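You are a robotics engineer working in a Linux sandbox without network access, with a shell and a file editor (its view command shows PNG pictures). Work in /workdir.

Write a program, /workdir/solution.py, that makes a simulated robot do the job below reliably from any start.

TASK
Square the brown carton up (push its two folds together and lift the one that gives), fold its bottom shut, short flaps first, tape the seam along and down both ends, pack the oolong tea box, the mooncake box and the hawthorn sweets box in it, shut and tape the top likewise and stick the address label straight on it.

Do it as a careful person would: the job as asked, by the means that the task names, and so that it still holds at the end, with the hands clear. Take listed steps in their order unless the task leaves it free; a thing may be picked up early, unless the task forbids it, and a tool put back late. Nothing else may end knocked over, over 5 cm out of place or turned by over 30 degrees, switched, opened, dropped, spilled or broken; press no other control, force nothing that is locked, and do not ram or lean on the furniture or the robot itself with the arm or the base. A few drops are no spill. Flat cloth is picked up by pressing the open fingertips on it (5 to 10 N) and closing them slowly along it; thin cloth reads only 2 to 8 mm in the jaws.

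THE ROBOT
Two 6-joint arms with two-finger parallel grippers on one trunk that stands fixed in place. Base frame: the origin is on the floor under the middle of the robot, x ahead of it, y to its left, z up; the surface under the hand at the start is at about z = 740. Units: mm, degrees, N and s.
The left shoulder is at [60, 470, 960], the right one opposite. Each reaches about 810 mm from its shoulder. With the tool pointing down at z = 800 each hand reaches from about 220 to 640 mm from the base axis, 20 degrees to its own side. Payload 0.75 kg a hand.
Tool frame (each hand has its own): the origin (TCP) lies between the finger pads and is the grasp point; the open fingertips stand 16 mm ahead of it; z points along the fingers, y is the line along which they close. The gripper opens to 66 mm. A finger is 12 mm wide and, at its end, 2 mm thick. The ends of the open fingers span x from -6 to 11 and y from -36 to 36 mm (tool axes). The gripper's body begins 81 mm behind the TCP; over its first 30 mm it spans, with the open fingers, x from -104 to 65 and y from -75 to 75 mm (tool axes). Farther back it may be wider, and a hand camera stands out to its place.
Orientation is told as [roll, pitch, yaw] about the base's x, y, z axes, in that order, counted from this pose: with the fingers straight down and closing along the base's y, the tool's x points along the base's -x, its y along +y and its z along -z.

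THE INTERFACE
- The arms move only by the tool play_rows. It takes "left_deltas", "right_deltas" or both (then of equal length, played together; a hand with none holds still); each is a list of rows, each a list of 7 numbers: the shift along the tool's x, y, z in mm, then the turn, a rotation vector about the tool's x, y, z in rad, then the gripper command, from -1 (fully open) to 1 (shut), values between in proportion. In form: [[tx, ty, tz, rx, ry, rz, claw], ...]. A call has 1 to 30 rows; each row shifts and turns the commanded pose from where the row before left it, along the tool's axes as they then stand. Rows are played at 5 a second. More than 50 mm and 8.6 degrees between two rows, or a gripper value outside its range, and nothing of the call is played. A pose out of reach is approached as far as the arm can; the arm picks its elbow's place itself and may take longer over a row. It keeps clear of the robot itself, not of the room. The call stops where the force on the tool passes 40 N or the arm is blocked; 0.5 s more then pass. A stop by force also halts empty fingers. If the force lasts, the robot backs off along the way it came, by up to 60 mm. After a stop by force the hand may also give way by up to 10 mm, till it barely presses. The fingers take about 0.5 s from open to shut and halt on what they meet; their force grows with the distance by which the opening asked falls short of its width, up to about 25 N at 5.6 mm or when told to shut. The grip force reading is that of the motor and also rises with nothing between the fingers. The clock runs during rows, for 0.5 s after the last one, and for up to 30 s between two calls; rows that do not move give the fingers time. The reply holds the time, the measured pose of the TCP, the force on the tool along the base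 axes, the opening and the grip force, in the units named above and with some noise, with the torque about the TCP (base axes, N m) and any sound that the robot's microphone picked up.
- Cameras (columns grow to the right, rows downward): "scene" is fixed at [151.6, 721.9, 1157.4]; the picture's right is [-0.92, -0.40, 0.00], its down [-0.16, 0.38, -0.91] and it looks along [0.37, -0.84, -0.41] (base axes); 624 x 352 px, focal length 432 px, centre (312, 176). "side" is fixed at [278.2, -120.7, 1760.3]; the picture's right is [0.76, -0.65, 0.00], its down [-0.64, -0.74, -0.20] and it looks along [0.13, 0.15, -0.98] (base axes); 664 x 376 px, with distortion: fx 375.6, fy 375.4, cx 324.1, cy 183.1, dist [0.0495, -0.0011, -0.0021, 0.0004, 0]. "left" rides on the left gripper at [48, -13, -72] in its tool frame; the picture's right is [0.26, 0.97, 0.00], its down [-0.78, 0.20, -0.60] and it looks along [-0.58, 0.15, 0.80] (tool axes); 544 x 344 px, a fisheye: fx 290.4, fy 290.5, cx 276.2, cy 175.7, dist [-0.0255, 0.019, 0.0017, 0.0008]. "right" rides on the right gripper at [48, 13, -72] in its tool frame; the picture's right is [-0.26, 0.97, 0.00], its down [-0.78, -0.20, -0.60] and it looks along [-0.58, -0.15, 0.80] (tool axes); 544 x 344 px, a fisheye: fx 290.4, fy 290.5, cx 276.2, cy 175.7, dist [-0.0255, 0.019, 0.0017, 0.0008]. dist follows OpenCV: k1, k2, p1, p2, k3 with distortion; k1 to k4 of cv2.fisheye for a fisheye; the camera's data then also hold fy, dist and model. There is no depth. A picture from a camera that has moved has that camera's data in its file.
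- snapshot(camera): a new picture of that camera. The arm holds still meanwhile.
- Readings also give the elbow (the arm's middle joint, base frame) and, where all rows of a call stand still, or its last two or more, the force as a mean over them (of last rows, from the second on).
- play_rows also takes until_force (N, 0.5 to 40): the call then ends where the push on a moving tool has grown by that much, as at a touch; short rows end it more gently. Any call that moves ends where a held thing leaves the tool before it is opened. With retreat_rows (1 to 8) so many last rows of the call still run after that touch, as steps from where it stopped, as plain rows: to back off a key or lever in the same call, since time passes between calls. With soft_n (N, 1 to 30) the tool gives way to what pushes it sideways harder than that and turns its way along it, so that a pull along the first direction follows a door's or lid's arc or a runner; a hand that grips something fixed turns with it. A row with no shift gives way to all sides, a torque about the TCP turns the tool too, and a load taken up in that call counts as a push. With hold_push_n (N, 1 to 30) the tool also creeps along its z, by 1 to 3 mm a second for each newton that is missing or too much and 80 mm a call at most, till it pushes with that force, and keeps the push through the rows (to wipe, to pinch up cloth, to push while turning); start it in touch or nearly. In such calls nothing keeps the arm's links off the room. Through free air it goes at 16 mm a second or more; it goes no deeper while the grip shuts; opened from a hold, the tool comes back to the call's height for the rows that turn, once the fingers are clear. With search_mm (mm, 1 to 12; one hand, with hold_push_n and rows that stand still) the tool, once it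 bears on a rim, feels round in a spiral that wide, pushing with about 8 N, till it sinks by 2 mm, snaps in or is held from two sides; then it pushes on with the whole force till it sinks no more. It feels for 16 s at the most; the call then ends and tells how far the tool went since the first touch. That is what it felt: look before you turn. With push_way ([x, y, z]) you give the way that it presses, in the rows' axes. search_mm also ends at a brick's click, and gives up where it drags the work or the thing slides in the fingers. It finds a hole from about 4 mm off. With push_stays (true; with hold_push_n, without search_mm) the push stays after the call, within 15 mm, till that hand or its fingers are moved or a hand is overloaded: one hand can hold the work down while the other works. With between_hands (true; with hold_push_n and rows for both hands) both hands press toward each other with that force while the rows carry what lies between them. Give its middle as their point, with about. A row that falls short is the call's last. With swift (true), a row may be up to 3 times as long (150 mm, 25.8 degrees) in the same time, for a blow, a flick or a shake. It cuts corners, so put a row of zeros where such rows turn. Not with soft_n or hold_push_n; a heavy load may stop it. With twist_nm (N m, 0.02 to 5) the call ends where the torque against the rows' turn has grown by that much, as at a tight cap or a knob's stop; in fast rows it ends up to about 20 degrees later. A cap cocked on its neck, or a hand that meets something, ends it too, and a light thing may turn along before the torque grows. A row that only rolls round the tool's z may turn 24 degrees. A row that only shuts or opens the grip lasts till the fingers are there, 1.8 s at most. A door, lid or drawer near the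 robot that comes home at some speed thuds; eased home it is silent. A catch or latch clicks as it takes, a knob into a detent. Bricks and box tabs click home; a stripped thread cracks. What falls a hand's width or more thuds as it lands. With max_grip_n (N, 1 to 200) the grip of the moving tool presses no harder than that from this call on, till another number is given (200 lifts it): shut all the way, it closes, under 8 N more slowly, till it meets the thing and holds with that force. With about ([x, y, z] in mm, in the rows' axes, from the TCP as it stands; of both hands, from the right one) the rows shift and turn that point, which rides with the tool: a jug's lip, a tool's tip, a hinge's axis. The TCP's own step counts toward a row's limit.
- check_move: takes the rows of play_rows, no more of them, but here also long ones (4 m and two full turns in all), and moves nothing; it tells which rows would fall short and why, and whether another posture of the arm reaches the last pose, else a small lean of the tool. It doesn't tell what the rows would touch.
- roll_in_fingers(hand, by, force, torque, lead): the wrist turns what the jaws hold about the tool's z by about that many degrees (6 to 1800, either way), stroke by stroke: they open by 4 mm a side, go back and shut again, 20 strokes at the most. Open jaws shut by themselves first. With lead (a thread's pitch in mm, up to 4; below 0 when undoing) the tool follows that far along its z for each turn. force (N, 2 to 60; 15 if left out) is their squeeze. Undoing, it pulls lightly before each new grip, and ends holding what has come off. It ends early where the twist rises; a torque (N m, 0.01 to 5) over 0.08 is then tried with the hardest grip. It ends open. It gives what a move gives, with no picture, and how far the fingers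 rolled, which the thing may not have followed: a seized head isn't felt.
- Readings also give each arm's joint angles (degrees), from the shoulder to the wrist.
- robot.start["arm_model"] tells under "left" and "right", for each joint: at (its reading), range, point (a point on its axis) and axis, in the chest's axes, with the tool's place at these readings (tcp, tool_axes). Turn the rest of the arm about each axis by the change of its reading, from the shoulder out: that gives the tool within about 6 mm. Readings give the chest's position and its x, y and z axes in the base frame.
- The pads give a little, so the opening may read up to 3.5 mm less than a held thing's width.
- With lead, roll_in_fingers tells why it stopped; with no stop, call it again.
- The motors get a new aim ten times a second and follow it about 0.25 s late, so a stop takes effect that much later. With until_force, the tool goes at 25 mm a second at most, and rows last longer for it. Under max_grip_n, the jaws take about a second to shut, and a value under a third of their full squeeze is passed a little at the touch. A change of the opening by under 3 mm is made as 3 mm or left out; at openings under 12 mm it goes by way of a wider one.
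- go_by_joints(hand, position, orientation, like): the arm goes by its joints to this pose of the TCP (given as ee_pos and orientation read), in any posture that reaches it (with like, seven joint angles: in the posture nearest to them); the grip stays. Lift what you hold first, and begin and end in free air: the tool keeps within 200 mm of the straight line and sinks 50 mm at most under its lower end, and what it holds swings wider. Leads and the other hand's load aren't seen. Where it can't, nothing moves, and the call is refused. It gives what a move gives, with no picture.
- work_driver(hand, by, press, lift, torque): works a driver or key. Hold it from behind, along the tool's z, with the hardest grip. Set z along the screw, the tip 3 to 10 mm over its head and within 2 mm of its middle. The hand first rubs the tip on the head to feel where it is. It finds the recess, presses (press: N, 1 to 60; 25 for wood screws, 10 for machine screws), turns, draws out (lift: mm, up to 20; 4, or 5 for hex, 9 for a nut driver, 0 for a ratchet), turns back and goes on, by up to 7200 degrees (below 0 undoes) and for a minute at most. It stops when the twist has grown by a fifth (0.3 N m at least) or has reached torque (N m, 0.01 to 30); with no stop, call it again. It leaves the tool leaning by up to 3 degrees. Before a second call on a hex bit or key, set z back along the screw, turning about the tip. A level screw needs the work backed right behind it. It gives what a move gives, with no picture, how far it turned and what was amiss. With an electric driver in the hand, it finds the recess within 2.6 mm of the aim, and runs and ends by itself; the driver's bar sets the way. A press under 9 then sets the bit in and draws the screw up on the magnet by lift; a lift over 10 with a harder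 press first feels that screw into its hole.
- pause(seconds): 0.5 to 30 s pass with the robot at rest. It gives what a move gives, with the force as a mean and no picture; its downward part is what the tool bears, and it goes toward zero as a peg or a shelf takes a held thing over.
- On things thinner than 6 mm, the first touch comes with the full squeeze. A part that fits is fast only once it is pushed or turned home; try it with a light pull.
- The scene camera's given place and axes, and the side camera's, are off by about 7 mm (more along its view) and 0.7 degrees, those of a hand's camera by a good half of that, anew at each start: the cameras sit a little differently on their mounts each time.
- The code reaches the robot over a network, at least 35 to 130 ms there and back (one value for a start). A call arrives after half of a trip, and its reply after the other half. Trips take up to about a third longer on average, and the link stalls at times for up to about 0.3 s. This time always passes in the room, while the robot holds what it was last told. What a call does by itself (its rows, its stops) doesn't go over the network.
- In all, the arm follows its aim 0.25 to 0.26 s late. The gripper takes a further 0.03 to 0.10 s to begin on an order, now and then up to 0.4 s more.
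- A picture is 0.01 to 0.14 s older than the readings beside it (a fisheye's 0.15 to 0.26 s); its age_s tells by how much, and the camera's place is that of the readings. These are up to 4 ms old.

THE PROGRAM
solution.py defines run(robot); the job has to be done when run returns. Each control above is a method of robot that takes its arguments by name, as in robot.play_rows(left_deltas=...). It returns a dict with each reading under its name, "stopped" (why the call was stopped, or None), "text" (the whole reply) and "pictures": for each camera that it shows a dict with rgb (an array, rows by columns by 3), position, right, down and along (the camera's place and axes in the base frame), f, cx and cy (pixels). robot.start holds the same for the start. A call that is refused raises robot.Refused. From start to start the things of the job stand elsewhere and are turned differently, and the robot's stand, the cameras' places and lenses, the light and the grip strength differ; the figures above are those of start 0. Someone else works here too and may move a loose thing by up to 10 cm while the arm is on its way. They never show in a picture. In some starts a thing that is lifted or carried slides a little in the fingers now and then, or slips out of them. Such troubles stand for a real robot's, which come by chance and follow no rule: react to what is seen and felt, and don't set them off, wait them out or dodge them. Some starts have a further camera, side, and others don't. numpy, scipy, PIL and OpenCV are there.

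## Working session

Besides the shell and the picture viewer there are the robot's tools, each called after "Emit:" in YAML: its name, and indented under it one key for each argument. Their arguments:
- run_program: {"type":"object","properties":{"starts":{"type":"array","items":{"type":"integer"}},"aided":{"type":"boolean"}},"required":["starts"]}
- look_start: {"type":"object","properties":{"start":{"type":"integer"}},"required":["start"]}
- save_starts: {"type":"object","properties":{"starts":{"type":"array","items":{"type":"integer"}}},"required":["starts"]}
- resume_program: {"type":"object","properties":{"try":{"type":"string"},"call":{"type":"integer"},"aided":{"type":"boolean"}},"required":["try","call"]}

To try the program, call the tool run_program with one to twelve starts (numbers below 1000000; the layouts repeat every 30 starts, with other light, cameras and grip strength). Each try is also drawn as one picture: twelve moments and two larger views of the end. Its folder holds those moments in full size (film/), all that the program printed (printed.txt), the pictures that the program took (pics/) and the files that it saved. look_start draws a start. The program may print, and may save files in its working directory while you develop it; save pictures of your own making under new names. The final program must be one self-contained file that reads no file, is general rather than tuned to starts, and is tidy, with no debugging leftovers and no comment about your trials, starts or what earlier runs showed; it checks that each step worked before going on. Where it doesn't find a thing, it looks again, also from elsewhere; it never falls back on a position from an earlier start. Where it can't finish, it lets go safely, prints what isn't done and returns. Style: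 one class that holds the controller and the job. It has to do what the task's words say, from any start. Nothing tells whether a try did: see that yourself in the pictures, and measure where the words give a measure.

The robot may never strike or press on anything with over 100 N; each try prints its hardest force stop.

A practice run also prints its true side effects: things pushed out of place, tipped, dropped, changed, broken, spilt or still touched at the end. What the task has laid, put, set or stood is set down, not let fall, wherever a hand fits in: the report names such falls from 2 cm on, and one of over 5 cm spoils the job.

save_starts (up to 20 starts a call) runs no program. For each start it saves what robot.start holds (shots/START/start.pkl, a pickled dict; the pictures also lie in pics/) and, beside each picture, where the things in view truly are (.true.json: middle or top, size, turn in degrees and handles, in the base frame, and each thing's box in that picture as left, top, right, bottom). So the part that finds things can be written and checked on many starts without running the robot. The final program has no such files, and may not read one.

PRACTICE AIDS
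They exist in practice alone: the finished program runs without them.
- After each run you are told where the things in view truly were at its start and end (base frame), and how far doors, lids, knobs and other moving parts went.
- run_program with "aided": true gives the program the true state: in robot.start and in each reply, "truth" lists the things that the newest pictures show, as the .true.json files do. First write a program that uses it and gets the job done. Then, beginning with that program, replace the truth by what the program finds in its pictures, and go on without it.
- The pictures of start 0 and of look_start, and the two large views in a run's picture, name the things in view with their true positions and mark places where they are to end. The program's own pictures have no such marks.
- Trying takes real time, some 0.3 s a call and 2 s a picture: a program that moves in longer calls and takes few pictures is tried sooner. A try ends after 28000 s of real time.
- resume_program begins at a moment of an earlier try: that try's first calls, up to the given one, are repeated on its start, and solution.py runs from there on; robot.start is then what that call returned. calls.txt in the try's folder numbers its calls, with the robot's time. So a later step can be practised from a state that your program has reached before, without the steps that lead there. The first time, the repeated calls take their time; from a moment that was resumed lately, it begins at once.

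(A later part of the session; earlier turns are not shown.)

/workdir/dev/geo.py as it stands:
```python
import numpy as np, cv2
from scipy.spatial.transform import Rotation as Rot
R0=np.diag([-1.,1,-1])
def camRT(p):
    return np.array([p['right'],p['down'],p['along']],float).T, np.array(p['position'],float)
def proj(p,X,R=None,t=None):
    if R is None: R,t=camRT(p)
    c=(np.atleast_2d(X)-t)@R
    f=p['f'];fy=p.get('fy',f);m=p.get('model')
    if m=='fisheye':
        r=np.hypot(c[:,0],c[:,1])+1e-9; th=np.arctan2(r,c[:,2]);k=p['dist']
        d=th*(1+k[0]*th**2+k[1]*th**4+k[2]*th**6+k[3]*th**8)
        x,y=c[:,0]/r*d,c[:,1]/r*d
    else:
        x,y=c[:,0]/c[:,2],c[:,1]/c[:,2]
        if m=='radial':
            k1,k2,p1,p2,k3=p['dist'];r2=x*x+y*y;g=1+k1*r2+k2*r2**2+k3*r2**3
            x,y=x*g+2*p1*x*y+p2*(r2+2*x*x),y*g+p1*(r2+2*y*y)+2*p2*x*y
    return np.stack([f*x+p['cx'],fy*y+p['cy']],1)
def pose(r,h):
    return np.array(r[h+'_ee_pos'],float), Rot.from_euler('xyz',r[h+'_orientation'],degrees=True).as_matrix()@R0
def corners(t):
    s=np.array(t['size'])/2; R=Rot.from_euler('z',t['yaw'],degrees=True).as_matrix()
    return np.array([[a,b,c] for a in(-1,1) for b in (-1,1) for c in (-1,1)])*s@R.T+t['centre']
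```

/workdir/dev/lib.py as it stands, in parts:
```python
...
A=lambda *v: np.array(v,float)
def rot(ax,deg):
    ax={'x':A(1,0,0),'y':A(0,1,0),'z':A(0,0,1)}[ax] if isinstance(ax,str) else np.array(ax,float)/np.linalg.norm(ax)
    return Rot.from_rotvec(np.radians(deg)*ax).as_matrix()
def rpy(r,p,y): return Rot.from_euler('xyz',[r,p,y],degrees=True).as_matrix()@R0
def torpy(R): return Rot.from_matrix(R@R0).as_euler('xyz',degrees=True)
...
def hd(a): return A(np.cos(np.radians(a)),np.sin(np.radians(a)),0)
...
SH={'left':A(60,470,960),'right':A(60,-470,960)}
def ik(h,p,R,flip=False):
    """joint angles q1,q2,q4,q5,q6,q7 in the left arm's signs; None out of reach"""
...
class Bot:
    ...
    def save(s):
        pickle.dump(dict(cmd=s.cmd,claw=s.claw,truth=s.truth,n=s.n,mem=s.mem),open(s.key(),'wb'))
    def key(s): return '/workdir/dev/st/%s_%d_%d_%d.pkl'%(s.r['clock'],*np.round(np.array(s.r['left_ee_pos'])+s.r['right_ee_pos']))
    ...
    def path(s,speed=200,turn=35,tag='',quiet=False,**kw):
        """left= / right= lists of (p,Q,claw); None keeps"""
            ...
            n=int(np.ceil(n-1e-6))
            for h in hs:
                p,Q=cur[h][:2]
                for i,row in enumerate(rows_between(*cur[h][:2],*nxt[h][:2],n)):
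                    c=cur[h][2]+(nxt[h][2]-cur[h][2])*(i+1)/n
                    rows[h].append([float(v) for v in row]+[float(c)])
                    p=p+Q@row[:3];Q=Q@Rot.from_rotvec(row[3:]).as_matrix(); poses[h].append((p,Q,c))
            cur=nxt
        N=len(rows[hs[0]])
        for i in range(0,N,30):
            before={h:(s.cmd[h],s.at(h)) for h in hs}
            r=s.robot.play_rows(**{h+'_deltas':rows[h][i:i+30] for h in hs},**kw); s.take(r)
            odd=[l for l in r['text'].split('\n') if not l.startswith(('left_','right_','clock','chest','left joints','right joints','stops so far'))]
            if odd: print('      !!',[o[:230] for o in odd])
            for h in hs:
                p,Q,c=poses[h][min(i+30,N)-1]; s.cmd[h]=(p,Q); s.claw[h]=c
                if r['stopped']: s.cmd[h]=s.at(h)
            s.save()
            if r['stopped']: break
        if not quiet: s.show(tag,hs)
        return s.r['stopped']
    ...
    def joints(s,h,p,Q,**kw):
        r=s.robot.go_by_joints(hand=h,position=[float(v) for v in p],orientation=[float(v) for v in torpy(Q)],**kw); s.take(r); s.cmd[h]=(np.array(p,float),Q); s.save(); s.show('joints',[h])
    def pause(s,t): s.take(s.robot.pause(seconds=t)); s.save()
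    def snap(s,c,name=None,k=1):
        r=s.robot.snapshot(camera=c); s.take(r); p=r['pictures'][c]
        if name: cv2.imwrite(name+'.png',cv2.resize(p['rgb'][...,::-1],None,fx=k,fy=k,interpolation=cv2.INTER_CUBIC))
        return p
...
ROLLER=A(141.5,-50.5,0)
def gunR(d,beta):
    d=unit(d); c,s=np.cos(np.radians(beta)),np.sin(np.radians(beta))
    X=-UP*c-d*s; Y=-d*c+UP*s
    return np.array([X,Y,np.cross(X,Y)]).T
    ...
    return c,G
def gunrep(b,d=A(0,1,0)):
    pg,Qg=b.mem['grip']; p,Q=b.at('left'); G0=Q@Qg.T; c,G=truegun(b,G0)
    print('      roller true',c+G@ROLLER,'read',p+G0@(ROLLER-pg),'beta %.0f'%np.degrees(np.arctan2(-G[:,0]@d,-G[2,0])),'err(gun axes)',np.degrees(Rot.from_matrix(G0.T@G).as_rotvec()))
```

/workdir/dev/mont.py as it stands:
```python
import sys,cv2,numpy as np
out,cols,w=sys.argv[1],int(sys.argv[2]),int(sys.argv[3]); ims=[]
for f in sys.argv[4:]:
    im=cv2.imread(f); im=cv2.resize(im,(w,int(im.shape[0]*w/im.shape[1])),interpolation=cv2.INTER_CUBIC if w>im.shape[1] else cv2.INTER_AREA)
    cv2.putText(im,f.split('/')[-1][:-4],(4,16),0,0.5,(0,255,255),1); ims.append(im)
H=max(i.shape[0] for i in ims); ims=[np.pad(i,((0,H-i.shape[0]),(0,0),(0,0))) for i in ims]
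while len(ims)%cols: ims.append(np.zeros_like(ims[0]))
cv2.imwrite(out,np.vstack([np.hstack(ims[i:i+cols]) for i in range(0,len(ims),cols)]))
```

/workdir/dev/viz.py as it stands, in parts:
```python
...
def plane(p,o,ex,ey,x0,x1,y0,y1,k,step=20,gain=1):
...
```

View /workdir/v/m.png

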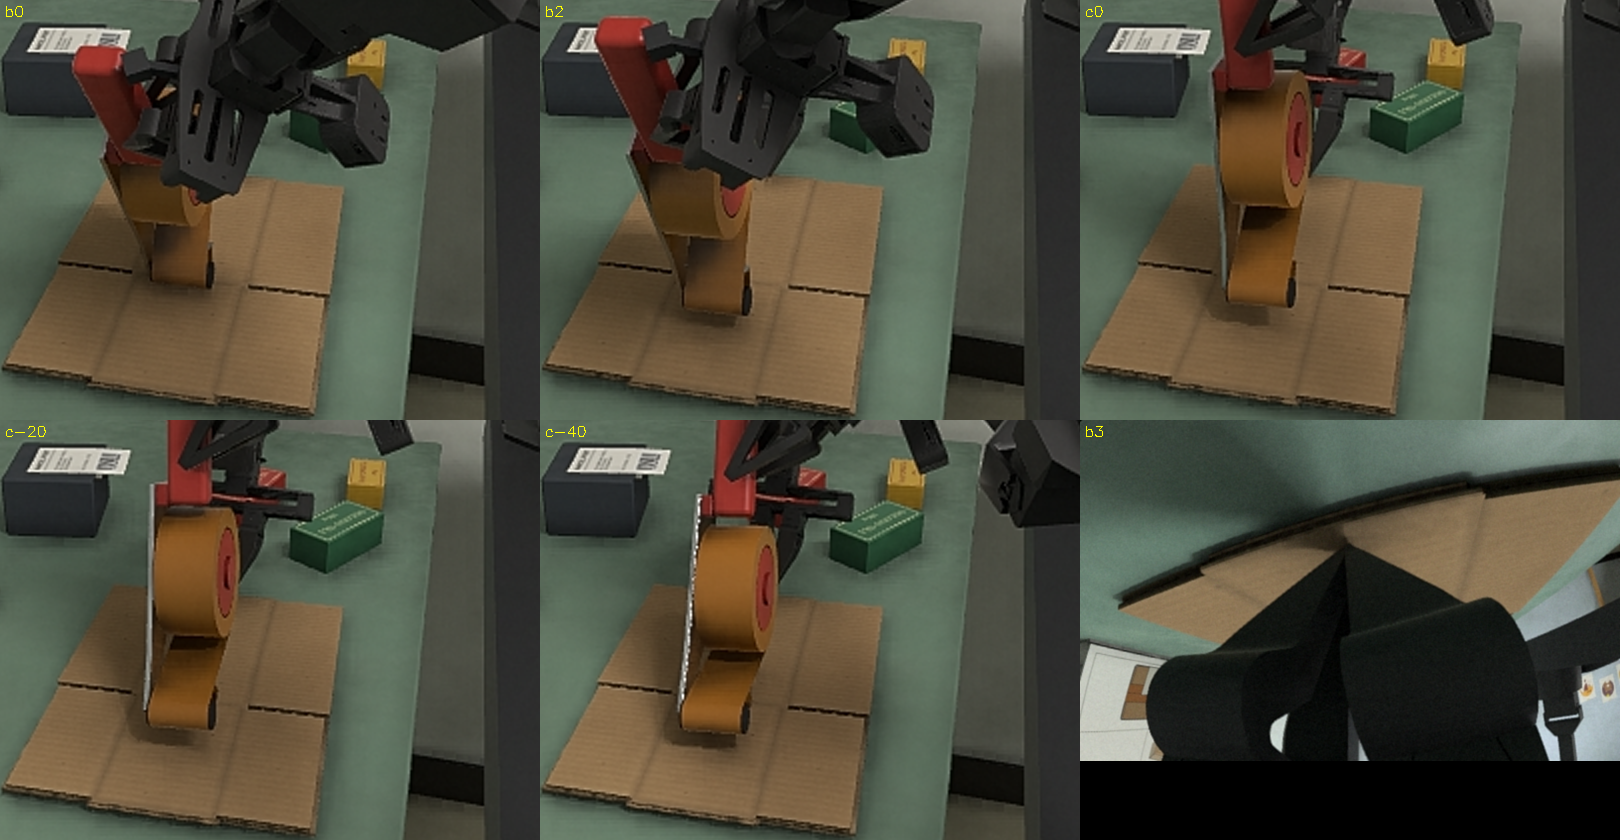

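```bash
cd /workdir; cat > solution.py <<'E'
import sys; sys.path.insert(0,'/workdir/dev')
from lib import *
def run(robot):
    b=Bot(robot); pg,Qg=b.mem['grip']
    def W(r,beta): G=gunR(A(0,1,0),beta); return (np.array(r,float)+G@(pg-ROLLER),G@Qg)
    b.path(left=[W([420,160,900],20)],speed=80);gunrep(b)
    b.snap('scene','b0',2)
    b.path(left=[W([420,0,800],10),W([420,0,775],10)],quiet=True);gunrep(b)
    b.path(left=[W([420,0,760],10)],speed=30);gunrep(b); b.pause(1)
    b.path(left=[W([420,100,760],10)],speed=30);gunrep(b)
    b.path(left=[W([420,160,900],20)],speed=80);gunrep(b)
    b.snap('scene','b1',2); b.snap('side','b2',2)
E
```

```text
(no output)
```

Emit:
resume_program:
  try: "012_start7"
  call: 24
  aided: true

```text
start 7: the program ran to its end; ended at 47 s after 9 calls; force stops 0; side effects: parcel back is still touched; pc gun is still touched; picture: runs/013_start7/film.png
truly, at the start (base frame, mm): brown carton middle [420.0, 109.0, 742.0], turned -88.0 degrees; oolong tea box middle [336.0, -268.0, 760.0], turned 60.0 degrees; brown carton inside top [375.0, 107.0, 813.0], turned -88.0 degrees; mooncake box middle [459.0, -354.0, 758.0], turned 76.0 degrees; hawthorn sweets box middle [320.0, -436.0, 756.0], turned -87.0 degrees; address label middle [651.0, -282.0, 815.0], turned -79.0 degrees; brown carton left bottom flap middle [336.0, 135.0, 748.0], turned to 0.0 degrees (shut 90.0, open 0.0); brown carton front bottom flap middle [334.0, 105.0, 742.0], turned to 0.0 degrees (shut 90.0, open 0.0); brown carton left wall middle [419.0, 139.0, 748.0], turned to 2.0 degrees (shut 90.0, open 0.0); brown carton back bottom flap middle [339.0, -35.0, 751.0], turned to 0.0 degrees (shut 90.0, open 0.0); brown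 carton back wall middle [426.0, -31.0, 751.0], turned to 178.0 degrees (shut 90.0, open 0.0); brown carton right bottom flap middle [345.0, -65.0, 744.0], turned to -0.0 degrees (shut 90.0, open 0.0); brown carton left top flap middle [501.0, 142.0, 748.0], turned to 0.0 degrees (shut 90.0, open 0.0); brown carton front top flap middle [506.0, 112.0, 742.0], turned to 0.0 degrees (shut 90.0, open 0.0); brown carton right wall middle [427.0, -62.0, 744.0], turned to 2.0 degrees (shut 90.0, open 0.0); brown carton back top flap middle [512.0, -28.0, 751.0], turned to 0.0 degrees (shut 90.0, open 0.0)
truly, at the end (base frame, mm): brown carton middle [420.0, 112.0, 745.0], turned -86.0 degrees; oolong tea box middle [336.0, -268.0, 760.0], turned 60.0 degrees; brown carton inside top [375.0, 107.0, 817.0], turned -86.0 degrees; mooncake box middle [459.0, -354.0, 758.0], turned 76.0 degrees; hawthorn sweets box middle [320.0, -436.0, 756.0], turned -87.0 degrees; address label middle [651.0, -282.0, 815.0], turned -79.0 degrees; brown carton right wall middle [430.0, -58.0, 742.0], turned to 2.0 degrees (shut 90.0, open 0.0); red tape gun middle [423.0, 165.0, 1030.0], turned -112.0 degrees; brown carton back wall middle [428.0, -27.0, 749.0], turned to 178.0 degrees (shut 90.0, open 0.0); brown carton right bottom flap middle [348.0, -62.0, 742.0], turned to 0.0 degrees (shut 90.0, open 0.0); brown carton right top flap middle [512.0, -52.0, 742.0], turned to 0.0 degrees (shut 90.0, open 0.0); brown carton back bottom flap middle [342.0, -33.0, 749.0], turned to 0.0 degrees (shut 90.0, open 0.0); brown carton back top flap middle [514.0, -22.0, 749.0], turned to 0.0 degrees (shut 90.0, open 0.0); brown carton front bottom flap middle [333.0, 107.0, 745.0], turned to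 -0.0 degrees (shut 90.0, open 0.0); brown carton front top flap middle [506.0, 118.0, 745.0], turned to -0.0 degrees (shut 90.0, open 0.0); brown carton left wall middle [418.0, 142.0, 753.0], turned to 2.0 degrees (shut 90.0, open 0.0)
truly, parts that move: brown carton left bottom flap turns from 90 (shut) to 0 (open) degrees: 0 at the start, 0 to 0 on the way, 0 at the end; brown carton front bottom flap turns from 90 (shut) to 0 (open) degrees: 0 at the start, 0 to 0 on the way, -0 at the end; brown carton left wall turns from 90 (shut) to 0 (open) degrees: 2 at the start, 2 to 2 on the way, 2 at the end; brown carton back bottom flap turns from 90 (shut) to 0 (open) degrees: 0 at the start, 0 to 0 on the way, 0 at the end; brown carton back wall turns from 90 (shut) to 0 (open) degrees: 178 at the start, 178 to 178 on the way, 178 at the end; brown carton right bottom flap turns from 90 (shut) to 0 (open) degrees: -0 at the start, -0 to -0 on the way, 0 at the end; brown carton left top flap turns from 90 (shut) to 0 (open) degrees: 0 at the start, 0 to 0 on the way, 0 at the end; brown carton front top flap turns from 90 (shut) to 0 (open) degrees: 0 at the start, 0 to 0 on the way, -0 at the end
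#25   l 423 198 1069 | 22 36 -166 | lag -0 1 -23 | F 1 0 -7 | w 21.8
      roller true [405.8 167.2 877.9] read [412.8 167.9 875.7] beta 19 err(gun axes) [ 0.7 -5.5  1.3]
      roller true [408.9   7.2 771.8] read [416.2   4.4 771.2] beta 10 err(gun axes) [ 0.1 -5.4  0.4]
#28   l 423 3 961 | 13 39 -172 | lag 0 0 5 | F 0 -2 4 | w 21.8
      roller true [410.5   2.8 765.5] read [420.4   0.6 764.7] beta 11 err(gun axes) [-1.9 -5.8  0.6]
#30   l 424 98 962 | 15 40 -171 | lag 2 -5 6 | F 2 -6 10 | w 21.8
      roller true [415.7  93.6 767.7] read [423.5  91.4 766.5] beta 12 err(gun axes) [ 0.9 -5.9  0.8]
#31   l 422 196 1073 | 22 36 -166 | lag -1 -0 -20 | F 2 -2 -5 | w 21.8
      roller true [404.8 167.  880.9] read [413.5 166.8 879.4] beta 19 err(gun axes) [-0.  -5.7  1.1]
```

```bash
cd /workdir; R=runs/013_start7; python3 - <<'E'
import cv2
for n in ['b0','b1']:
    im=cv2.imread(f'/workdir/runs/013_start7/{n}.png'); cv2.imwrite(f'/workdir/v/{n}.png',im[120:640,460:1000])
E
python3 dev/mont.py v/m.png 2 540 v/b0.png v/b1.png
```

```text
(no output)
```

View /workdir/v/m.png

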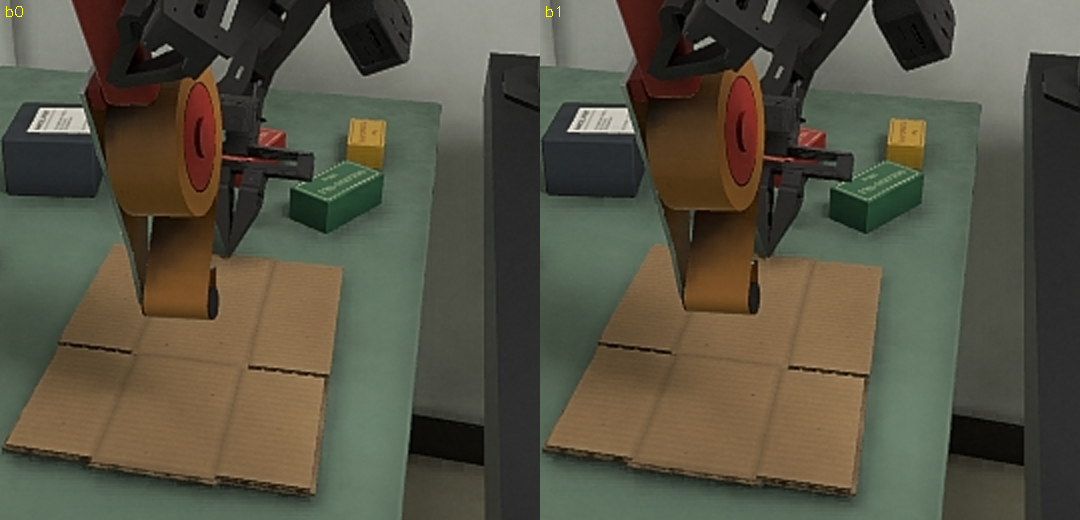

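```bash
cd /workdir; cat > solution.py <<'E'
import sys; sys.path.insert(0,'/workdir/dev')
from lib import *
def run(robot):
    b=Bot(robot); pg,Qg=b.mem['grip']
    Qg=rot('y',-4)@Qg@np.eye(3)
    def W(r,beta,d=A(0,1,0)): G=gunR(d,beta)@rot('y',5); return (np.array(r,float)+G@(pg-ROLLER),G@b.mem['grip'][1])
    b.path(left=[W([420,0,830],60),W([420,0,785],60)],quiet=True);gunrep(b)
    b.path(left=[W([420,0,755],60)],speed=30);gunrep(b); b.pause(1)
    b.path(left=[W([420,100,755],60)],speed=30);gunrep(b)
    b.path(left=[W([420,160,900],20)],speed=80);gunrep(b)
    b.snap('scene','b0',2)
    d=A(1,0,0)
    print(ik('left',*W([400,140,790],30,d)),ik('left',*W([500,140,790],30,d)))
    b.path(left=[W([395,140,850],30,d),W([395,140,785],30,d)],quiet=True);gunrep(b,d)
    b.path(left=[W([395,140,755],30,d)],speed=30);gunrep(b,d); b.pause(1)
    b.path(left=[W([470,140,755],30,d)],speed=30);gunrep(b,d)
    b.path(left=[W([500,140,860],30,d)],speed=80);gunrep(b,d)
    b.snap('scene','b1',2)
    b.path(left=[W([400,140,830],-30),W([400,140,785],-30)],quiet=True);gunrep(b)
    b.path(left=[W([400,140,755],-30)],speed=30);gunrep(b); b.pause(1)
    b.path(left=[W([400,190,755],-10)],speed=30);gunrep(b)
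    b.path(left=[W([420,200,900],20)],speed=80);gunrep(b)
    b.snap('scene','b2',2)
E
```

```text
(no output)
```

Emit:
resume_program:
  try: "013_start7"
  call: 25
  aided: true

```text
start 7: the program crashed; ended at 35 s after 0 calls; force stops 0; side effects: parcel back is still touched; pc gun is still touched; picture: runs/014_start7/film.png
truly, at the start (base frame, mm): brown carton middle [420.0, 109.0, 742.0], turned -88.0 degrees; oolong tea box middle [336.0, -268.0, 760.0], turned 60.0 degrees; brown carton inside top [375.0, 107.0, 813.0], turned -88.0 degrees; mooncake box middle [459.0, -354.0, 758.0], turned 76.0 degrees; hawthorn sweets box middle [320.0, -436.0, 756.0], turned -87.0 degrees; address label middle [651.0, -282.0, 815.0], turned -79.0 degrees; brown carton left bottom flap middle [336.0, 135.0, 748.0], turned to 0.0 degrees (shut 90.0, open 0.0); brown carton front bottom flap middle [334.0, 105.0, 742.0], turned to 0.0 degrees (shut 90.0, open 0.0); brown carton left wall middle [419.0, 139.0, 748.0], turned to 2.0 degrees (shut 90.0, open 0.0); brown carton back bottom flap middle [339.0, -35.0, 751.0], turned to 0.0 degrees (shut 90.0, open 0.0); brown carton back wall middle [426.0, -31.0, 751.0], turned to 178.0 degrees (shut 90.0, open 0.0); brown carton right bottom flap middle [345.0, -65.0, 744.0], turned to -0.0 degrees (shut 90.0, open 0.0); brown carton left top flap middle [501.0, 142.0, 748.0], turned to 0.0 degrees (shut 90.0, open 0.0); brown carton front top flap middle [506.0, 112.0, 742.0], turned to 0.0 degrees (shut 90.0, open 0.0); brown carton right wall middle [427.0, -62.0, 744.0], turned to 2.0 degrees (shut 90.0, open 0.0); brown carton back top flap middle [512.0, -28.0, 751.0], turned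 to 0.0 degrees (shut 90.0, open 0.0)
truly, at the end (base frame, mm): brown carton middle [420.0, 112.0, 745.0], turned -87.0 degrees; oolong tea box middle [336.0, -268.0, 760.0], turned 60.0 degrees; brown carton inside top [376.0, 107.0, 817.0], turned -87.0 degrees; mooncake box middle [459.0, -354.0, 758.0], turned 76.0 degrees; hawthorn sweets box middle [320.0, -436.0, 756.0], turned -87.0 degrees; address label middle [651.0, -282.0, 815.0], turned -79.0 degrees; brown carton right wall middle [430.0, -58.0, 742.0], turned to 2.0 degrees (shut 90.0, open 0.0); red tape gun middle [424.0, 166.0, 1027.0], turned -112.0 degrees; brown carton back wall middle [428.0, -28.0, 749.0], turned to 178.0 degrees (shut 90.0, open 0.0); brown carton right bottom flap middle [347.0, -63.0, 742.0], turned to 0.0 degrees (shut 90.0, open 0.0); brown carton right top flap middle [512.0, -53.0, 742.0], turned to 0.0 degrees (shut 90.0, open 0.0); brown carton back bottom flap middle [342.0, -33.0, 749.0], turned to 0.0 degrees (shut 90.0, open 0.0); brown carton back top flap middle [514.0, -23.0, 749.0], turned to 0.0 degrees (shut 90.0, open 0.0); brown carton front bottom flap middle [334.0, 107.0, 745.0], turned to -0.0 degrees (shut 90.0, open 0.0); brown carton front top flap middle [506.0, 117.0, 745.0], turned to -0.0 degrees (shut 90.0, open 0.0); brown carton left wall middle [418.0, 142.0, 753.0], turned to 2.0 degrees (shut 90.0, open 0.0)
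truly, parts that move: brown carton left bottom flap turns from 90 (shut) to 0 (open) degrees: 0 at the start, 0 to 0 on the way, 0 at the end; brown carton front bottom flap turns from 90 (shut) to 0 (open) degrees: 0 at the start, 0 to 0 on the way, -0 at the end; brown carton left wall turns from 90 (shut) to 0 (open) degrees: 2 at the start, 2 to 2 on the way, 2 at the end; brown carton back bottom flap turns from 90 (shut) to 0 (open) degrees: 0 at the start, 0 to 0 on the way, 0 at the end; brown carton back wall turns from 90 (shut) to 0 (open) degrees: 178 at the start, 178 to 178 on the way, 178 at the end; brown carton right bottom flap turns from 90 (shut) to 0 (open) degrees: -0 at the start, -0 to -0 on the way, 0 at the end; brown carton left top flap turns from 90 (shut) to 0 (open) degrees: 0 at the start, 0 to 0 on the way, 0 at the end; brown carton front top flap turns from 90 (shut) to 0 (open) degrees: 0 at the start, 0 to 0 on the way, -0 at the end
Traceback (most recent call last):
  File "solution.py", line 4, in run
    b=Bot(robot); pg,Qg=b.mem['grip']
  File "/workdir/dev/lib.py", line 44, in __init__
    st=pickle.load(open(s.key(),'rb'))
                   ~~~~^^^^^^^^^^^^^^
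FileNotFoundError: [Errno 2] No such file or directory: '/workdir/dev/st/35.1_853_74_1837.pkl'
```

```bash
cd /workdir; python3 - <<'E'
s=open('dev/lib.py').read()
s=s.replace("st=pickle.load(open(s.key(),'rb'))","""k=lambda f:np.array([float(v) for v in os.path.basename(f)[:-4].split('_')])
            fs=sorted(('/workdir/dev/st/'+f for f in os.listdir('/workdir/dev/st')),key=os.path.getmtime,reverse=True)
            f=min(fs,key=lambda f:np.abs((k(f)-k(s.key()))*[8,1,1,1]).sum()); st=pickle.load(open(f,'rb'))""")
open('dev/lib.py','w').write(s)
E
```

```text
(no output)
```

Emit:
resume_program:
  try: "013_start7"
  call: 25
  aided: true

```text
start 7: the program ran to its end; ended at 55 s after 18 calls; force stops 0; side effects: parcel back is still touched; pc gun is still touched; picture: runs/015_start7/film.png
truly, at the start (base frame, mm): brown carton middle [420.0, 109.0, 742.0], turned -88.0 degrees; oolong tea box middle [336.0, -268.0, 760.0], turned 60.0 degrees; brown carton inside top [375.0, 107.0, 813.0], turned -88.0 degrees; mooncake box middle [459.0, -354.0, 758.0], turned 76.0 degrees; hawthorn sweets box middle [320.0, -436.0, 756.0], turned -87.0 degrees; address label middle [651.0, -282.0, 815.0], turned -79.0 degrees; brown carton left bottom flap middle [336.0, 135.0, 748.0], turned to 0.0 degrees (shut 90.0, open 0.0); brown carton front bottom flap middle [334.0, 105.0, 742.0], turned to 0.0 degrees (shut 90.0, open 0.0); brown carton left wall middle [419.0, 139.0, 748.0], turned to 2.0 degrees (shut 90.0, open 0.0); brown carton back bottom flap middle [339.0, -35.0, 751.0], turned to 0.0 degrees (shut 90.0, open 0.0); brown carton back wall middle [426.0, -31.0, 751.0], turned to 178.0 degrees (shut 90.0, open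 0.0); brown carton right bottom flap middle [345.0, -65.0, 744.0], turned to -0.0 degrees (shut 90.0, open 0.0); brown carton left top flap middle [501.0, 142.0, 748.0], turned to 0.0 degrees (shut 90.0, open 0.0); brown carton front top flap middle [506.0, 112.0, 742.0], turned to 0.0 degrees (shut 90.0, open 0.0); brown carton right wall middle [427.0, -62.0, 744.0], turned to 2.0 degrees (shut 90.0, open 0.0); brown carton back top flap middle [512.0, -28.0, 751.0], turned to 0.0 degrees (shut 90.0, open 0.0)
truly, at the end (base frame, mm): brown carton middle [420.0, 113.0, 745.0], turned -87.0 degrees; oolong tea box middle [336.0, -268.0, 760.0], turned 60.0 degrees; brown carton inside top [376.0, 107.0, 817.0], turned -87.0 degrees; mooncake box middle [459.0, -354.0, 758.0], turned 76.0 degrees; hawthorn sweets box middle [320.0, -436.0, 756.0], turned -87.0 degrees; address label middle [651.0, -282.0, 815.0], turned -79.0 degrees; brown carton right wall middle [430.0, -57.0, 742.0], turned to 2.0 degrees (shut 90.0, open 0.0); red tape gun middle [421.0, 161.0, 926.0], turned -89.0 degrees; brown carton back wall middle [428.0, -27.0, 749.0], turned to 178.0 degrees (shut 90.0, open 0.0); brown carton right bottom flap middle [348.0, -62.0, 742.0], turned to 0.0 degrees (shut 90.0, open 0.0); brown carton right top flap middle [512.0, -52.0, 742.0], turned to 0.0 degrees (shut 90.0, open 0.0); brown carton back bottom flap middle [342.0, -32.0, 749.0], turned to 0.0 degrees (shut 90.0, open 0.0); brown carton back top flap middle [515.0, -22.0, 749.0], turned to 0.0 degrees (shut 90.0, open 0.0); brown carton left wall middle [418.0, 142.0, 753.0], turned to 2.0 degrees (shut 90.0, open 0.0); brown carton left bottom flap middle [336.0, 137.0, 753.0], turned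 to 0.0 degrees (shut 90.0, open 0.0); brown carton left top flap middle [500.0, 147.0, 753.0], turned to 0.0 degrees (shut 90.0, open 0.0)
truly, parts that move: brown carton left bottom flap turns from 90 (shut) to 0 (open) degrees: 0 at the start, 0 to 0 on the way, 0 at the end; brown carton front bottom flap turns from 90 (shut) to 0 (open) degrees: 0 at the start, 0 to 0 on the way, -0 at the end; brown carton left wall turns from 90 (shut) to 0 (open) degrees: 2 at the start, 2 to 2 on the way, 2 at the end; brown carton back bottom flap turns from 90 (shut) to 0 (open) degrees: 0 at the start, 0 to 0 on the way, 0 at the end; brown carton back wall turns from 90 (shut) to 0 (open) degrees: 178 at the start, 178 to 178 on the way, 178 at the end; brown carton right bottom flap turns from 90 (shut) to 0 (open) degrees: -0 at the start, -0 to -0 on the way, 0 at the end; brown carton left top flap turns from 90 (shut) to 0 (open) degrees: 0 at the start, 0 to 0 on the way, 0 at the end; brown carton front top flap turns from 90 (shut) to 0 (open) degrees: 0 at the start, 0 to 0 on the way, -0 at the end
t take that pose from this posture; short by 12.0 mm and 2.0 degrees)"]
#30   l 410 210 973 | 50 29 -149 | lag 4 13 -119 | F 3 -2 -7 | w 21.8
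      roller true [412.3 103.8 813.5] read [411.9 104.3 808.1] beta 43 err(gun axes) [-0.8 -4.   1.4]
[ 20.   34.9  69.9  51.9  86.1 113.6 528.4] None
      !! ['left hand out of reach, approached as far as the arm can: row 1 (row 1: joint 4 at its end (1 is at the shoulder); short by 6.0 mm and 6.0 degrees)']
      roller true [414.  105.3 812.8] read [412.5 105.1 807.9] beta 3 err(gun axes) [-0.  -3.9  1.3]
#33   l 412 202 961 | 52 30 -148 | lag -53 48 23 | F 1 0 -1 | w 21.8
      roller true [418.9  94.8 803.3] read [418.3  94.  798.1] beta 2 err(gun axes) [-0.5 -4.1  1.3]
      !! ['left hand out of reach, approached as far as the arm can: row 3 (row 3: joint 4 at its end (1 is at the shoulder); short by 8.0 mm and 1.0 degrees)']
#35   l 408 210 952 | 50 30 -149 | lag -131 56 14 | F 2 -2 -3 | w 21.8
      roller true [414.3 105.8 791. ] read [412.9 104.2 786.6] beta 2 err(gun axes) [ 0.2 -3.9  1. ]
      !! ['left hand out of reach, approached as far as the arm can: row 2 (row 2: joint 4 at its end (1 is at the shoulder); short by 8.0 mm and 1.0 degrees)']
#36   l 407 222 962 | 49 30 -149 | lag -162 68 -81 | F 1 -1 -8 | w 21.8
      roller true [411.6 119.9 799.1] read [411.2 118.9 794.8] beta 3 err(gun axes) [ 0.3 -4.2  1.1]
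      !! ["left hand out of reach, approached as far as the arm can: row 1 (row 1: the arm can't take that pose from this posture; short by 14.0 mm and 6.0 degrees)"]
      roller true [414.1 122.1 799.6] read [412.5 122.  794.4] beta 41 err(gun axes) [-0.2 -3.7  1.1]
#39   l 407 195 964 | 50 30 -148 | lag 21 178 57 | F -3 3 -4 | w 21.8
      roller true [415.9  92.7 801.6] read [414.1  90.8 797.5] beta 42 err(gun axes) [-1.2 -3.7  1.1]
      !! ['left hand out of reach, approached as far as the arm can: row 6 (row 6: joint 4 at its end (1 is at the shoulder); short by 7.0 mm and 1.0 degrees)']
#41   l 410 205 946 | 55 28 -144 | lag 24 79 7 | F -0 -0 -1 | w 21.8
      roller true [421.6  89.2 795. ] read [420.4  86.9 790. ] beta 47 err(gun axes) [-0.8 -3.7  1. ]
      !! ['left hand out of reach, approached as far as the arm can: row 1 (row 1: joint 4 at its end (1 is at the shoulder); short by 15.0 mm and 2.0 degrees)']
#42   l 408 207 944 | 55 28 -144 | lag 2 -30 -148 | F 1 -2 -2 | w 21.8
      roller true [420.8  91.6 791.7] read [418.8  88.5 787.9] beta 47 err(gun axes) [-0.7 -3.6  0.6]
```

```bash
cd /workdir; cat >> dev/lib.py <<'E'
LO=A(-175,-104,2,-175,-105,-175); HI=A(175,70,178,175,126,175)
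def readq(r,h):
    q=np.delete(np.array(r[h+'_joint angles'],float),2)
    return q if h=='left' else q*A(-1,1,1,-1,1,-1)
def tolike(q,h): return [float(v) for v in np.insert(q if h=='left' else q*A(-1,1,1,-1,1,-1),2,0)]
def iknear(h,p,R,q0):
    q=ik(h,p,R)
    if q is None: return None
    best=None
    for c in (q[:6],q[:6]*A(1,1,1,1,-1,1)+A(0,0,0,180,0,180)):
        c=c+360*np.round((q0-c)/360)
        if best is None or np.abs(c-q0).sum()<np.abs(best-q0).sum(): best=c
    return best
def trace(h,poses,q):
    for i,w in enumerate(poses):
        n=iknear(h,w[0],w[1],q)
        if n is None: return f'row {i} out of reach {w[0]}'
        if (n<LO+1).any() or (n>HI-1).any(): return f'row {i} limit {n}'
        q=n
E
python3 - <<'E'
s=open('/workdir/dev/lib.py').read()
s=s.replace("        N=len(rows[hs[0]])\n","""        N=len(rows[hs[0]])
        for h in hs:
            bad=trace(h,poses[h],readq(s.r,h))
            if bad: print('REACH',h,bad,'from',readq(s.r,h)); raise SystemExit
""")
open('/workdir/dev/lib.py','w').write(s)
E
cat > solution.py <<'E'
import sys; sys.path.insert(0,'/workdir/dev')
from lib import *
def run(robot):
    b=Bot(robot); pg,Qg=b.mem['grip']
    def W(r,beta,d=A(0,1,0)): G=gunR(d,beta)@rot('y',4); return (np.array(r,float)+G@(pg-ROLLER),G@Qg)
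    print(readq(b.r,'left'))
    w=W([420,140,920],20); b.joints('left',*w,like=tolike(ik('left',*w)[:6],'left')); print(readq(b.r,'left'))
    b.path(left=[W([420,0,830],60),W([420,0,785],60)],quiet=True)
    b.path(left=[W([420,0,755],60)],speed=30);gunrep(b); b.pause(1)
    b.path(left=[W([420,100,755],60)],speed=30);gunrep(b)
    b.path(left=[W([420,160,900],20)],speed=80,quiet=True)
    b.snap('scene','b0',2)
    d=A(1,0,0)
    b.path(left=[W([385,140,850],30,d),W([385,140,785],30,d)],quiet=True)
    b.path(left=[W([385,140,755],30,d)],speed=30);gunrep(b,d); b.pause(1)
    b.path(left=[W([440,140,755],20,d),W([490,140,755],0,d)],speed=30);gunrep(b,d)
    b.path(left=[W([440,140,860],0,d)],speed=80);gunrep(b,d)
    b.snap('scene','b1',2)
    b.path(left=[W([400,140,830],-30),W([400,140,785],-30)],quiet=True)
    b.path(left=[W([400,140,755],-30)],speed=30);gunrep(b); b.pause(1)
    b.path(left=[W([400,190,755],-10)],speed=30);gunrep(b)
    b.path(left=[W([420,200,900],20)],speed=80,quiet=True)
    b.snap('scene','b2',2)
E
```

```text
(no output)
```

Emit:
resume_program:
  try: "013_start7"
  call: 25
  aided: true

```text
start 7: the program ran to its end; ended at 36 s after 1 calls; force stops 0; side effects: parcel back is still touched; pc gun is still touched; picture: runs/016_start7/film.png
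truly, at the start (base frame, mm): brown carton middle [420.0, 109.0, 742.0], turned -88.0 degrees; oolong tea box middle [336.0, -268.0, 760.0], turned 60.0 degrees; brown carton inside top [375.0, 107.0, 813.0], turned -88.0 degrees; mooncake box middle [459.0, -354.0, 758.0], turned 76.0 degrees; hawthorn sweets box middle [320.0, -436.0, 756.0], turned -87.0 degrees; address label middle [651.0, -282.0, 815.0], turned -79.0 degrees; brown carton left bottom flap middle [336.0, 135.0, 748.0], turned to 0.0 degrees (shut 90.0, open 0.0); brown carton front bottom flap middle [334.0, 105.0, 742.0], turned to 0.0 degrees (shut 90.0, open 0.0); brown carton left wall middle [419.0, 139.0, 748.0], turned to 2.0 degrees (shut 90.0, open 0.0); brown carton back bottom flap middle [339.0, -35.0, 751.0], turned to 0.0 degrees (shut 90.0, open 0.0); brown carton back wall middle [426.0, -31.0, 751.0], turned to 178.0 degrees (shut 90.0, open 0.0); brown carton right bottom flap middle [345.0, -65.0, 744.0], turned to -0.0 degrees (shut 90.0, open 0.0); brown carton left top flap middle [501.0, 142.0, 748.0], turned to 0.0 degrees (shut 90.0, open 0.0); brown carton front top flap middle [506.0, 112.0, 742.0], turned to 0.0 degrees (shut 90.0, open 0.0); brown carton right wall middle [427.0, -62.0, 744.0], turned to 2.0 degrees (shut 90.0, open 0.0); brown carton back top flap middle [512.0, -28.0, 751.0], turned to 0.0 degrees (shut 90.0, open 0.0)
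truly, at the end (base frame, mm): brown carton middle [420.0, 112.0, 745.0], turned -87.0 degrees; oolong tea box middle [336.0, -268.0, 760.0], turned 60.0 degrees; brown carton inside top [376.0, 107.0, 817.0], turned -87.0 degrees; mooncake box middle [459.0, -354.0, 758.0], turned 76.0 degrees; hawthorn sweets box middle [320.0, -436.0, 756.0], turned -87.0 degrees; address label middle [651.0, -282.0, 815.0], turned -79.0 degrees; brown carton right wall middle [430.0, -58.0, 742.0], turned to 2.0 degrees (shut 90.0, open 0.0); red tape gun middle [415.0, 146.0, 1048.0], turned -101.0 degrees; brown carton back wall middle [428.0, -28.0, 749.0], turned to 178.0 degrees (shut 90.0, open 0.0); brown carton right bottom flap middle [347.0, -63.0, 742.0], turned to 0.0 degrees (shut 90.0, open 0.0); brown carton right top flap middle [512.0, -53.0, 742.0], turned to 0.0 degrees (shut 90.0, open 0.0); brown carton back bottom flap middle [342.0, -33.0, 749.0], turned to 0.0 degrees (shut 90.0, open 0.0); brown carton back top flap middle [514.0, -23.0, 749.0], turned to 0.0 degrees (shut 90.0, open 0.0); brown carton front bottom flap middle [334.0, 107.0, 745.0], turned to -0.0 degrees (shut 90.0, open 0.0); brown carton front top flap middle [506.0, 117.0, 745.0], turned to -0.0 degrees (shut 90.0, open 0.0); brown carton left wall middle [418.0, 142.0, 753.0], turned to 2.0 degrees (shut 90.0, open 0.0)
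truly, parts that move: brown carton left bottom flap turns from 90 (shut) to 0 (open) degrees: 0 at the start, 0 to 0 on the way, 0 at the end; brown carton front bottom flap turns from 90 (shut) to 0 (open) degrees: 0 at the start, 0 to 0 on the way, -0 at the end; brown carton left wall turns from 90 (shut) to 0 (open) degrees: 2 at the start, 2 to 2 on the way, 2 at the end; brown carton back bottom flap turns from 90 (shut) to 0 (open) degrees: 0 at the start, 0 to 0 on the way, 0 at the end; brown carton back wall turns from 90 (shut) to 0 (open) degrees: 178 at the start, 178 to 178 on the way, 178 at the end; brown carton right bottom flap turns from 90 (shut) to 0 (open) degrees: -0 at the start, -0 to -0 on the way, 0 at the end; brown carton left top flap turns from 90 (shut) to 0 (open) degrees: 0 at the start, 0 to 0 on the way, 0 at the end; brown carton front top flap turns from 90 (shut) to 0 (open) degrees: 0 at the start, 0 to 0 on the way, -0 at the end
[  43.1   -5.3  103.9  -20.8   44.  -120. ]
#26 joints  l 410 177 1090 | 23 39 -164 | lag 1 1 -22 | F -0 2 -6 | w 21.8
[  48.9   -5.3  101.3  -29.1   47.4 -110.8]
REACH left row 5 limit [  42.6    5.7  133.3 -178.5   28.    67.1] from [  48.9   -5.3  101.3  -29.1   47.4 -110.8]
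```

```bash
cd /workdir; cat > solution.py <<'E'
import sys; sys.path.insert(0,'/workdir/dev')
from lib import *
def run(robot):
    b=Bot(robot); pg,Qg=b.mem['grip']
    def W(r,beta,d=A(0,1,0)): G=gunR(d,beta)@rot('y',4); return (np.array(r,float)+G@(pg-ROLLER),G@Qg)
    d=A(1,0,0)
    b.path(left=[W([385,140,850],30,d),W([385,140,785],30,d)],quiet=True)
    b.path(left=[W([385,140,755],30,d)],speed=30);gunrep(b,d); b.pause(1)
    b.path(left=[W([440,140,755],20,d),W([490,140,755],0,d)],speed=30);gunrep(b,d)
    b.path(left=[W([440,140,860],0,d)],speed=80);gunrep(b,d)
    b.snap('scene','b0',2)
    b.path(left=[W([400,140,830],-28),W([400,140,785],-28)],quiet=True)
    b.path(left=[W([400,140,755],-28)],speed=30);gunrep(b); b.pause(1)
    b.path(left=[W([400,190,755],-10)],speed=30);gunrep(b)
    b.path(left=[W([420,200,900],20)],speed=80,quiet=True)
    b.snap('scene','b1',2)
    d=hd(45)
    b.path(left=[W([400,0,830],65,d),W([400,0,785],65,d)],quiet=True)
    b.path(left=[W([400,0,755],65,d)],speed=30);gunrep(b,d); b.pause(1)
    b.path(left=[W([460,60,755],65,d)],speed=30);gunrep(b,d)
    b.path(left=[W([420,160,900],20)],speed=80,quiet=True)
    b.snap('scene','b2',2)
E
```

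```text
(no output)
```

Emit:
resume_program:
  try: "013_start7"
  call: 25
  aided: true

```text
start 7: the program ran to its end; ended at 35 s after 0 calls; force stops 0; side effects: parcel back is still touched; pc gun is still touched; picture: runs/017_start7/film.png
truly, at the start (base frame, mm): brown carton middle [420.0, 109.0, 742.0], turned -88.0 degrees; oolong tea box middle [336.0, -268.0, 760.0], turned 60.0 degrees; brown carton inside top [375.0, 107.0, 813.0], turned -88.0 degrees; mooncake box middle [459.0, -354.0, 758.0], turned 76.0 degrees; hawthorn sweets box middle [320.0, -436.0, 756.0], turned -87.0 degrees; address label middle [651.0, -282.0, 815.0], turned -79.0 degrees; brown carton left bottom flap middle [336.0, 135.0, 748.0], turned to 0.0 degrees (shut 90.0, open 0.0); brown carton front bottom flap middle [334.0, 105.0, 742.0], turned to 0.0 degrees (shut 90.0, open 0.0); brown carton left wall middle [419.0, 139.0, 748.0], turned to 2.0 degrees (shut 90.0, open 0.0); brown carton back bottom flap middle [339.0, -35.0, 751.0], turned to 0.0 degrees (shut 90.0, open 0.0); brown carton back wall middle [426.0, -31.0, 751.0], turned to 178.0 degrees (shut 90.0, open 0.0); brown carton right bottom flap middle [345.0, -65.0, 744.0], turned to -0.0 degrees (shut 90.0, open 0.0); brown carton left top flap middle [501.0, 142.0, 748.0], turned to 0.0 degrees (shut 90.0, open 0.0); brown carton front top flap middle [506.0, 112.0, 742.0], turned to 0.0 degrees (shut 90.0, open 0.0); brown carton right wall middle [427.0, -62.0, 744.0], turned to 2.0 degrees (shut 90.0, open 0.0); brown carton back top flap middle [512.0, -28.0, 751.0], turned to 0.0 degrees (shut 90.0, open 0.0)
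truly, at the end (base frame, mm): brown carton middle [420.0, 112.0, 745.0], turned -87.0 degrees; oolong tea box middle [336.0, -268.0, 760.0], turned 60.0 degrees; brown carton inside top [376.0, 107.0, 817.0], turned -87.0 degrees; mooncake box middle [459.0, -354.0, 758.0], turned 76.0 degrees; hawthorn sweets box middle [320.0, -436.0, 756.0], turned -87.0 degrees; address label middle [651.0, -282.0, 815.0], turned -79.0 degrees; brown carton right wall middle [430.0, -58.0, 742.0], turned to 2.0 degrees (shut 90.0, open 0.0); red tape gun middle [424.0, 166.0, 1027.0], turned -112.0 degrees; brown carton back wall middle [428.0, -28.0, 749.0], turned to 178.0 degrees (shut 90.0, open 0.0); brown carton right bottom flap middle [347.0, -63.0, 742.0], turned to 0.0 degrees (shut 90.0, open 0.0); brown carton right top flap middle [512.0, -53.0, 742.0], turned to 0.0 degrees (shut 90.0, open 0.0); brown carton back bottom flap middle [342.0, -33.0, 749.0], turned to 0.0 degrees (shut 90.0, open 0.0); brown carton back top flap middle [514.0, -23.0, 749.0], turned to 0.0 degrees (shut 90.0, open 0.0); brown carton front bottom flap middle [334.0, 107.0, 745.0], turned to -0.0 degrees (shut 90.0, open 0.0); brown carton front top flap middle [506.0, 117.0, 745.0], turned to -0.0 degrees (shut 90.0, open 0.0); brown carton left wall middle [418.0, 142.0, 753.0], turned to 2.0 degrees (shut 90.0, open 0.0)
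truly, parts that move: brown carton left bottom flap turns from 90 (shut) to 0 (open) degrees: 0 at the start, 0 to 0 on the way, 0 at the end; brown carton front bottom flap turns from 90 (shut) to 0 (open) degrees: 0 at the start, 0 to 0 on the way, -0 at the end; brown carton left wall turns from 90 (shut) to 0 (open) degrees: 2 at the start, 2 to 2 on the way, 2 at the end; brown carton back bottom flap turns from 90 (shut) to 0 (open) degrees: 0 at the start, 0 to 0 on the way, 0 at the end; brown carton back wall turns from 90 (shut) to 0 (open) degrees: 178 at the start, 178 to 178 on the way, 178 at the end; brown carton right bottom flap turns from 90 (shut) to 0 (open) degrees: -0 at the start, -0 to -0 on the way, 0 at the end; brown carton left top flap turns from 90 (shut) to 0 (open) degrees: 0 at the start, 0 to 0 on the way, 0 at the end; brown carton front top flap turns from 90 (shut) to 0 (open) degrees: 0 at the start, 0 to 0 on the way, -0 at the end
REACH left row 3 limit [  31.4   -3.7  102.7   23.3   40.7 -179.1] from [  43.1   -5.3  103.9  -20.8   44.  -120. ]
```

```bash
cd /workdir
cat > dev/dry.py <<'E'
"""kinematic dry run: python3 dev/dry.py START | run_dir call"""
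import sys,os,pickle,runpy,json,glob; sys.path.insert(0,'/workdir/dev')
import lib; from lib import *
class Fake:
    Refused=RuntimeError
    def __init__(s,start,st=None):
        s.start=pickle.load(open(f'/workdir/shots/{start%30}/start.pkl','rb'))
        T={t['name']:t for f in glob.glob(f'/workdir/shots/{start%30}/pics/*.true.json') for t in json.load(open(f))['things']}
        s.start['truth']=list(T.values())
        if st: s.start.update(st['r']); s.start['truth']=[]
        s.r=dict(s.start); s.P={h:(st['cmd'][h] if st else pose(s.r,h)) for h in SH}; s.q={h:readq(s.r,h) for h in SH}
    def out(s):
        for h in SH: s.r[h+'_ee_pos']=list(s.P[h][0]); s.r[h+'_orientation']=list(torpy(s.P[h][1])); s.r[h+'_joint angles']=tolike(s.q[h],h)
        s.r['text']=''; s.r['stopped']=None; return dict(s.r)
    def play_rows(s,**kw):
        for h in SH:
            low=1e9
            for row in kw.get(h+'_deltas',[]):
                p,Q=s.P[h]; s.P[h]=(p+Q@row[:3],Q@Rot.from_rotvec(row[3:6]).as_matrix()); s.q[h]=iknear(h,*s.P[h],s.q[h])
                X=s.P[h][0]+BODY@s.P[h][1].T; low=min(low,X[:,2].min()-740,np.maximum(X[:,0]-SHELF[0],X[:,2]-SHELF[1]).min())
            if low<12: print('   DRY low clearance',h,round(low))
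        return s.out()
    def go_by_joints(s,hand,position,orientation,like=None):
        s.P[hand]=(np.array(position),rpy(*orientation)); s.q[hand]=iknear(hand,*s.P[hand],readq({hand+'_joint angles':like},hand) if like else s.q[hand]); return s.out()
    def pause(s,seconds): return s.out()
    def snapshot(s,camera): return dict(pictures=s.start['pictures'])
box=lambda a,b,c:[[x,y,z] for x in a for y in b for z in c]
BODY=np.array(box((-22,22),(-75,75),(-81,-112))+box((45,65),(-25,25),(-82,-103))+box((-65,-120),(-30,30),(-110,-150))+box((-35,35),(-35,35),(-150,-235)),float)
SHELF=(195,835)
st=None
if len(sys.argv)>2:
    fs=sorted(glob.glob('/workdir/dev/st/*'),key=os.path.getmtime,reverse=True)
    st=next(x for x in (pickle.load(open(f,'rb')) for f in fs) if x['n']==int(sys.argv[2]) and 'r' in x)
lib.Bot.save=lambda s:None; lib.Bot.show=lambda s,*a:None; lib.Bot.ang=lambda s:None; lib.DRY=True
os.chdir('/tmp'); runpy.run_path('/workdir/solution.py')['run'](Fake(int(sys.argv[1]),st)); print('dry ok')
E
python3 - <<'E'
s=open('/workdir/dev/lib.py').read()
s=s.replace("n=s.n,mem=s.mem),","n=s.n,mem=s.mem,r={k:v for k,v in s.r.items() if k not in('pictures','truth','arm_model')}),")
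s=s.replace("def gunrep(b,d=A(0,1,0)):\n","DRY=False\ndef gunrep(b,d=A(0,1,0)):\n    if DRY: return\n")
open('/workdir/dev/lib.py','w').write(s)
E
cd dev; cat > t.py <<'E'
from viz import *
ims=[]
for s in (3,10,6):
    p=pickle.load(open(f'../shots/{s}/start.pkl','rb'))['pictures']['side']
    ims.append(np.vstack([plane(p,A(0,0,z),A(0,-1,0),A(1,0,0),-650,650,y0,y1,.45,100,1.5) for z,y0,y1 in((740,150,950),(833,0,300))]))
cv2.imwrite('../v/m.png',np.hstack(ims))
E
python3 t.py
```

```text
(no output)
```

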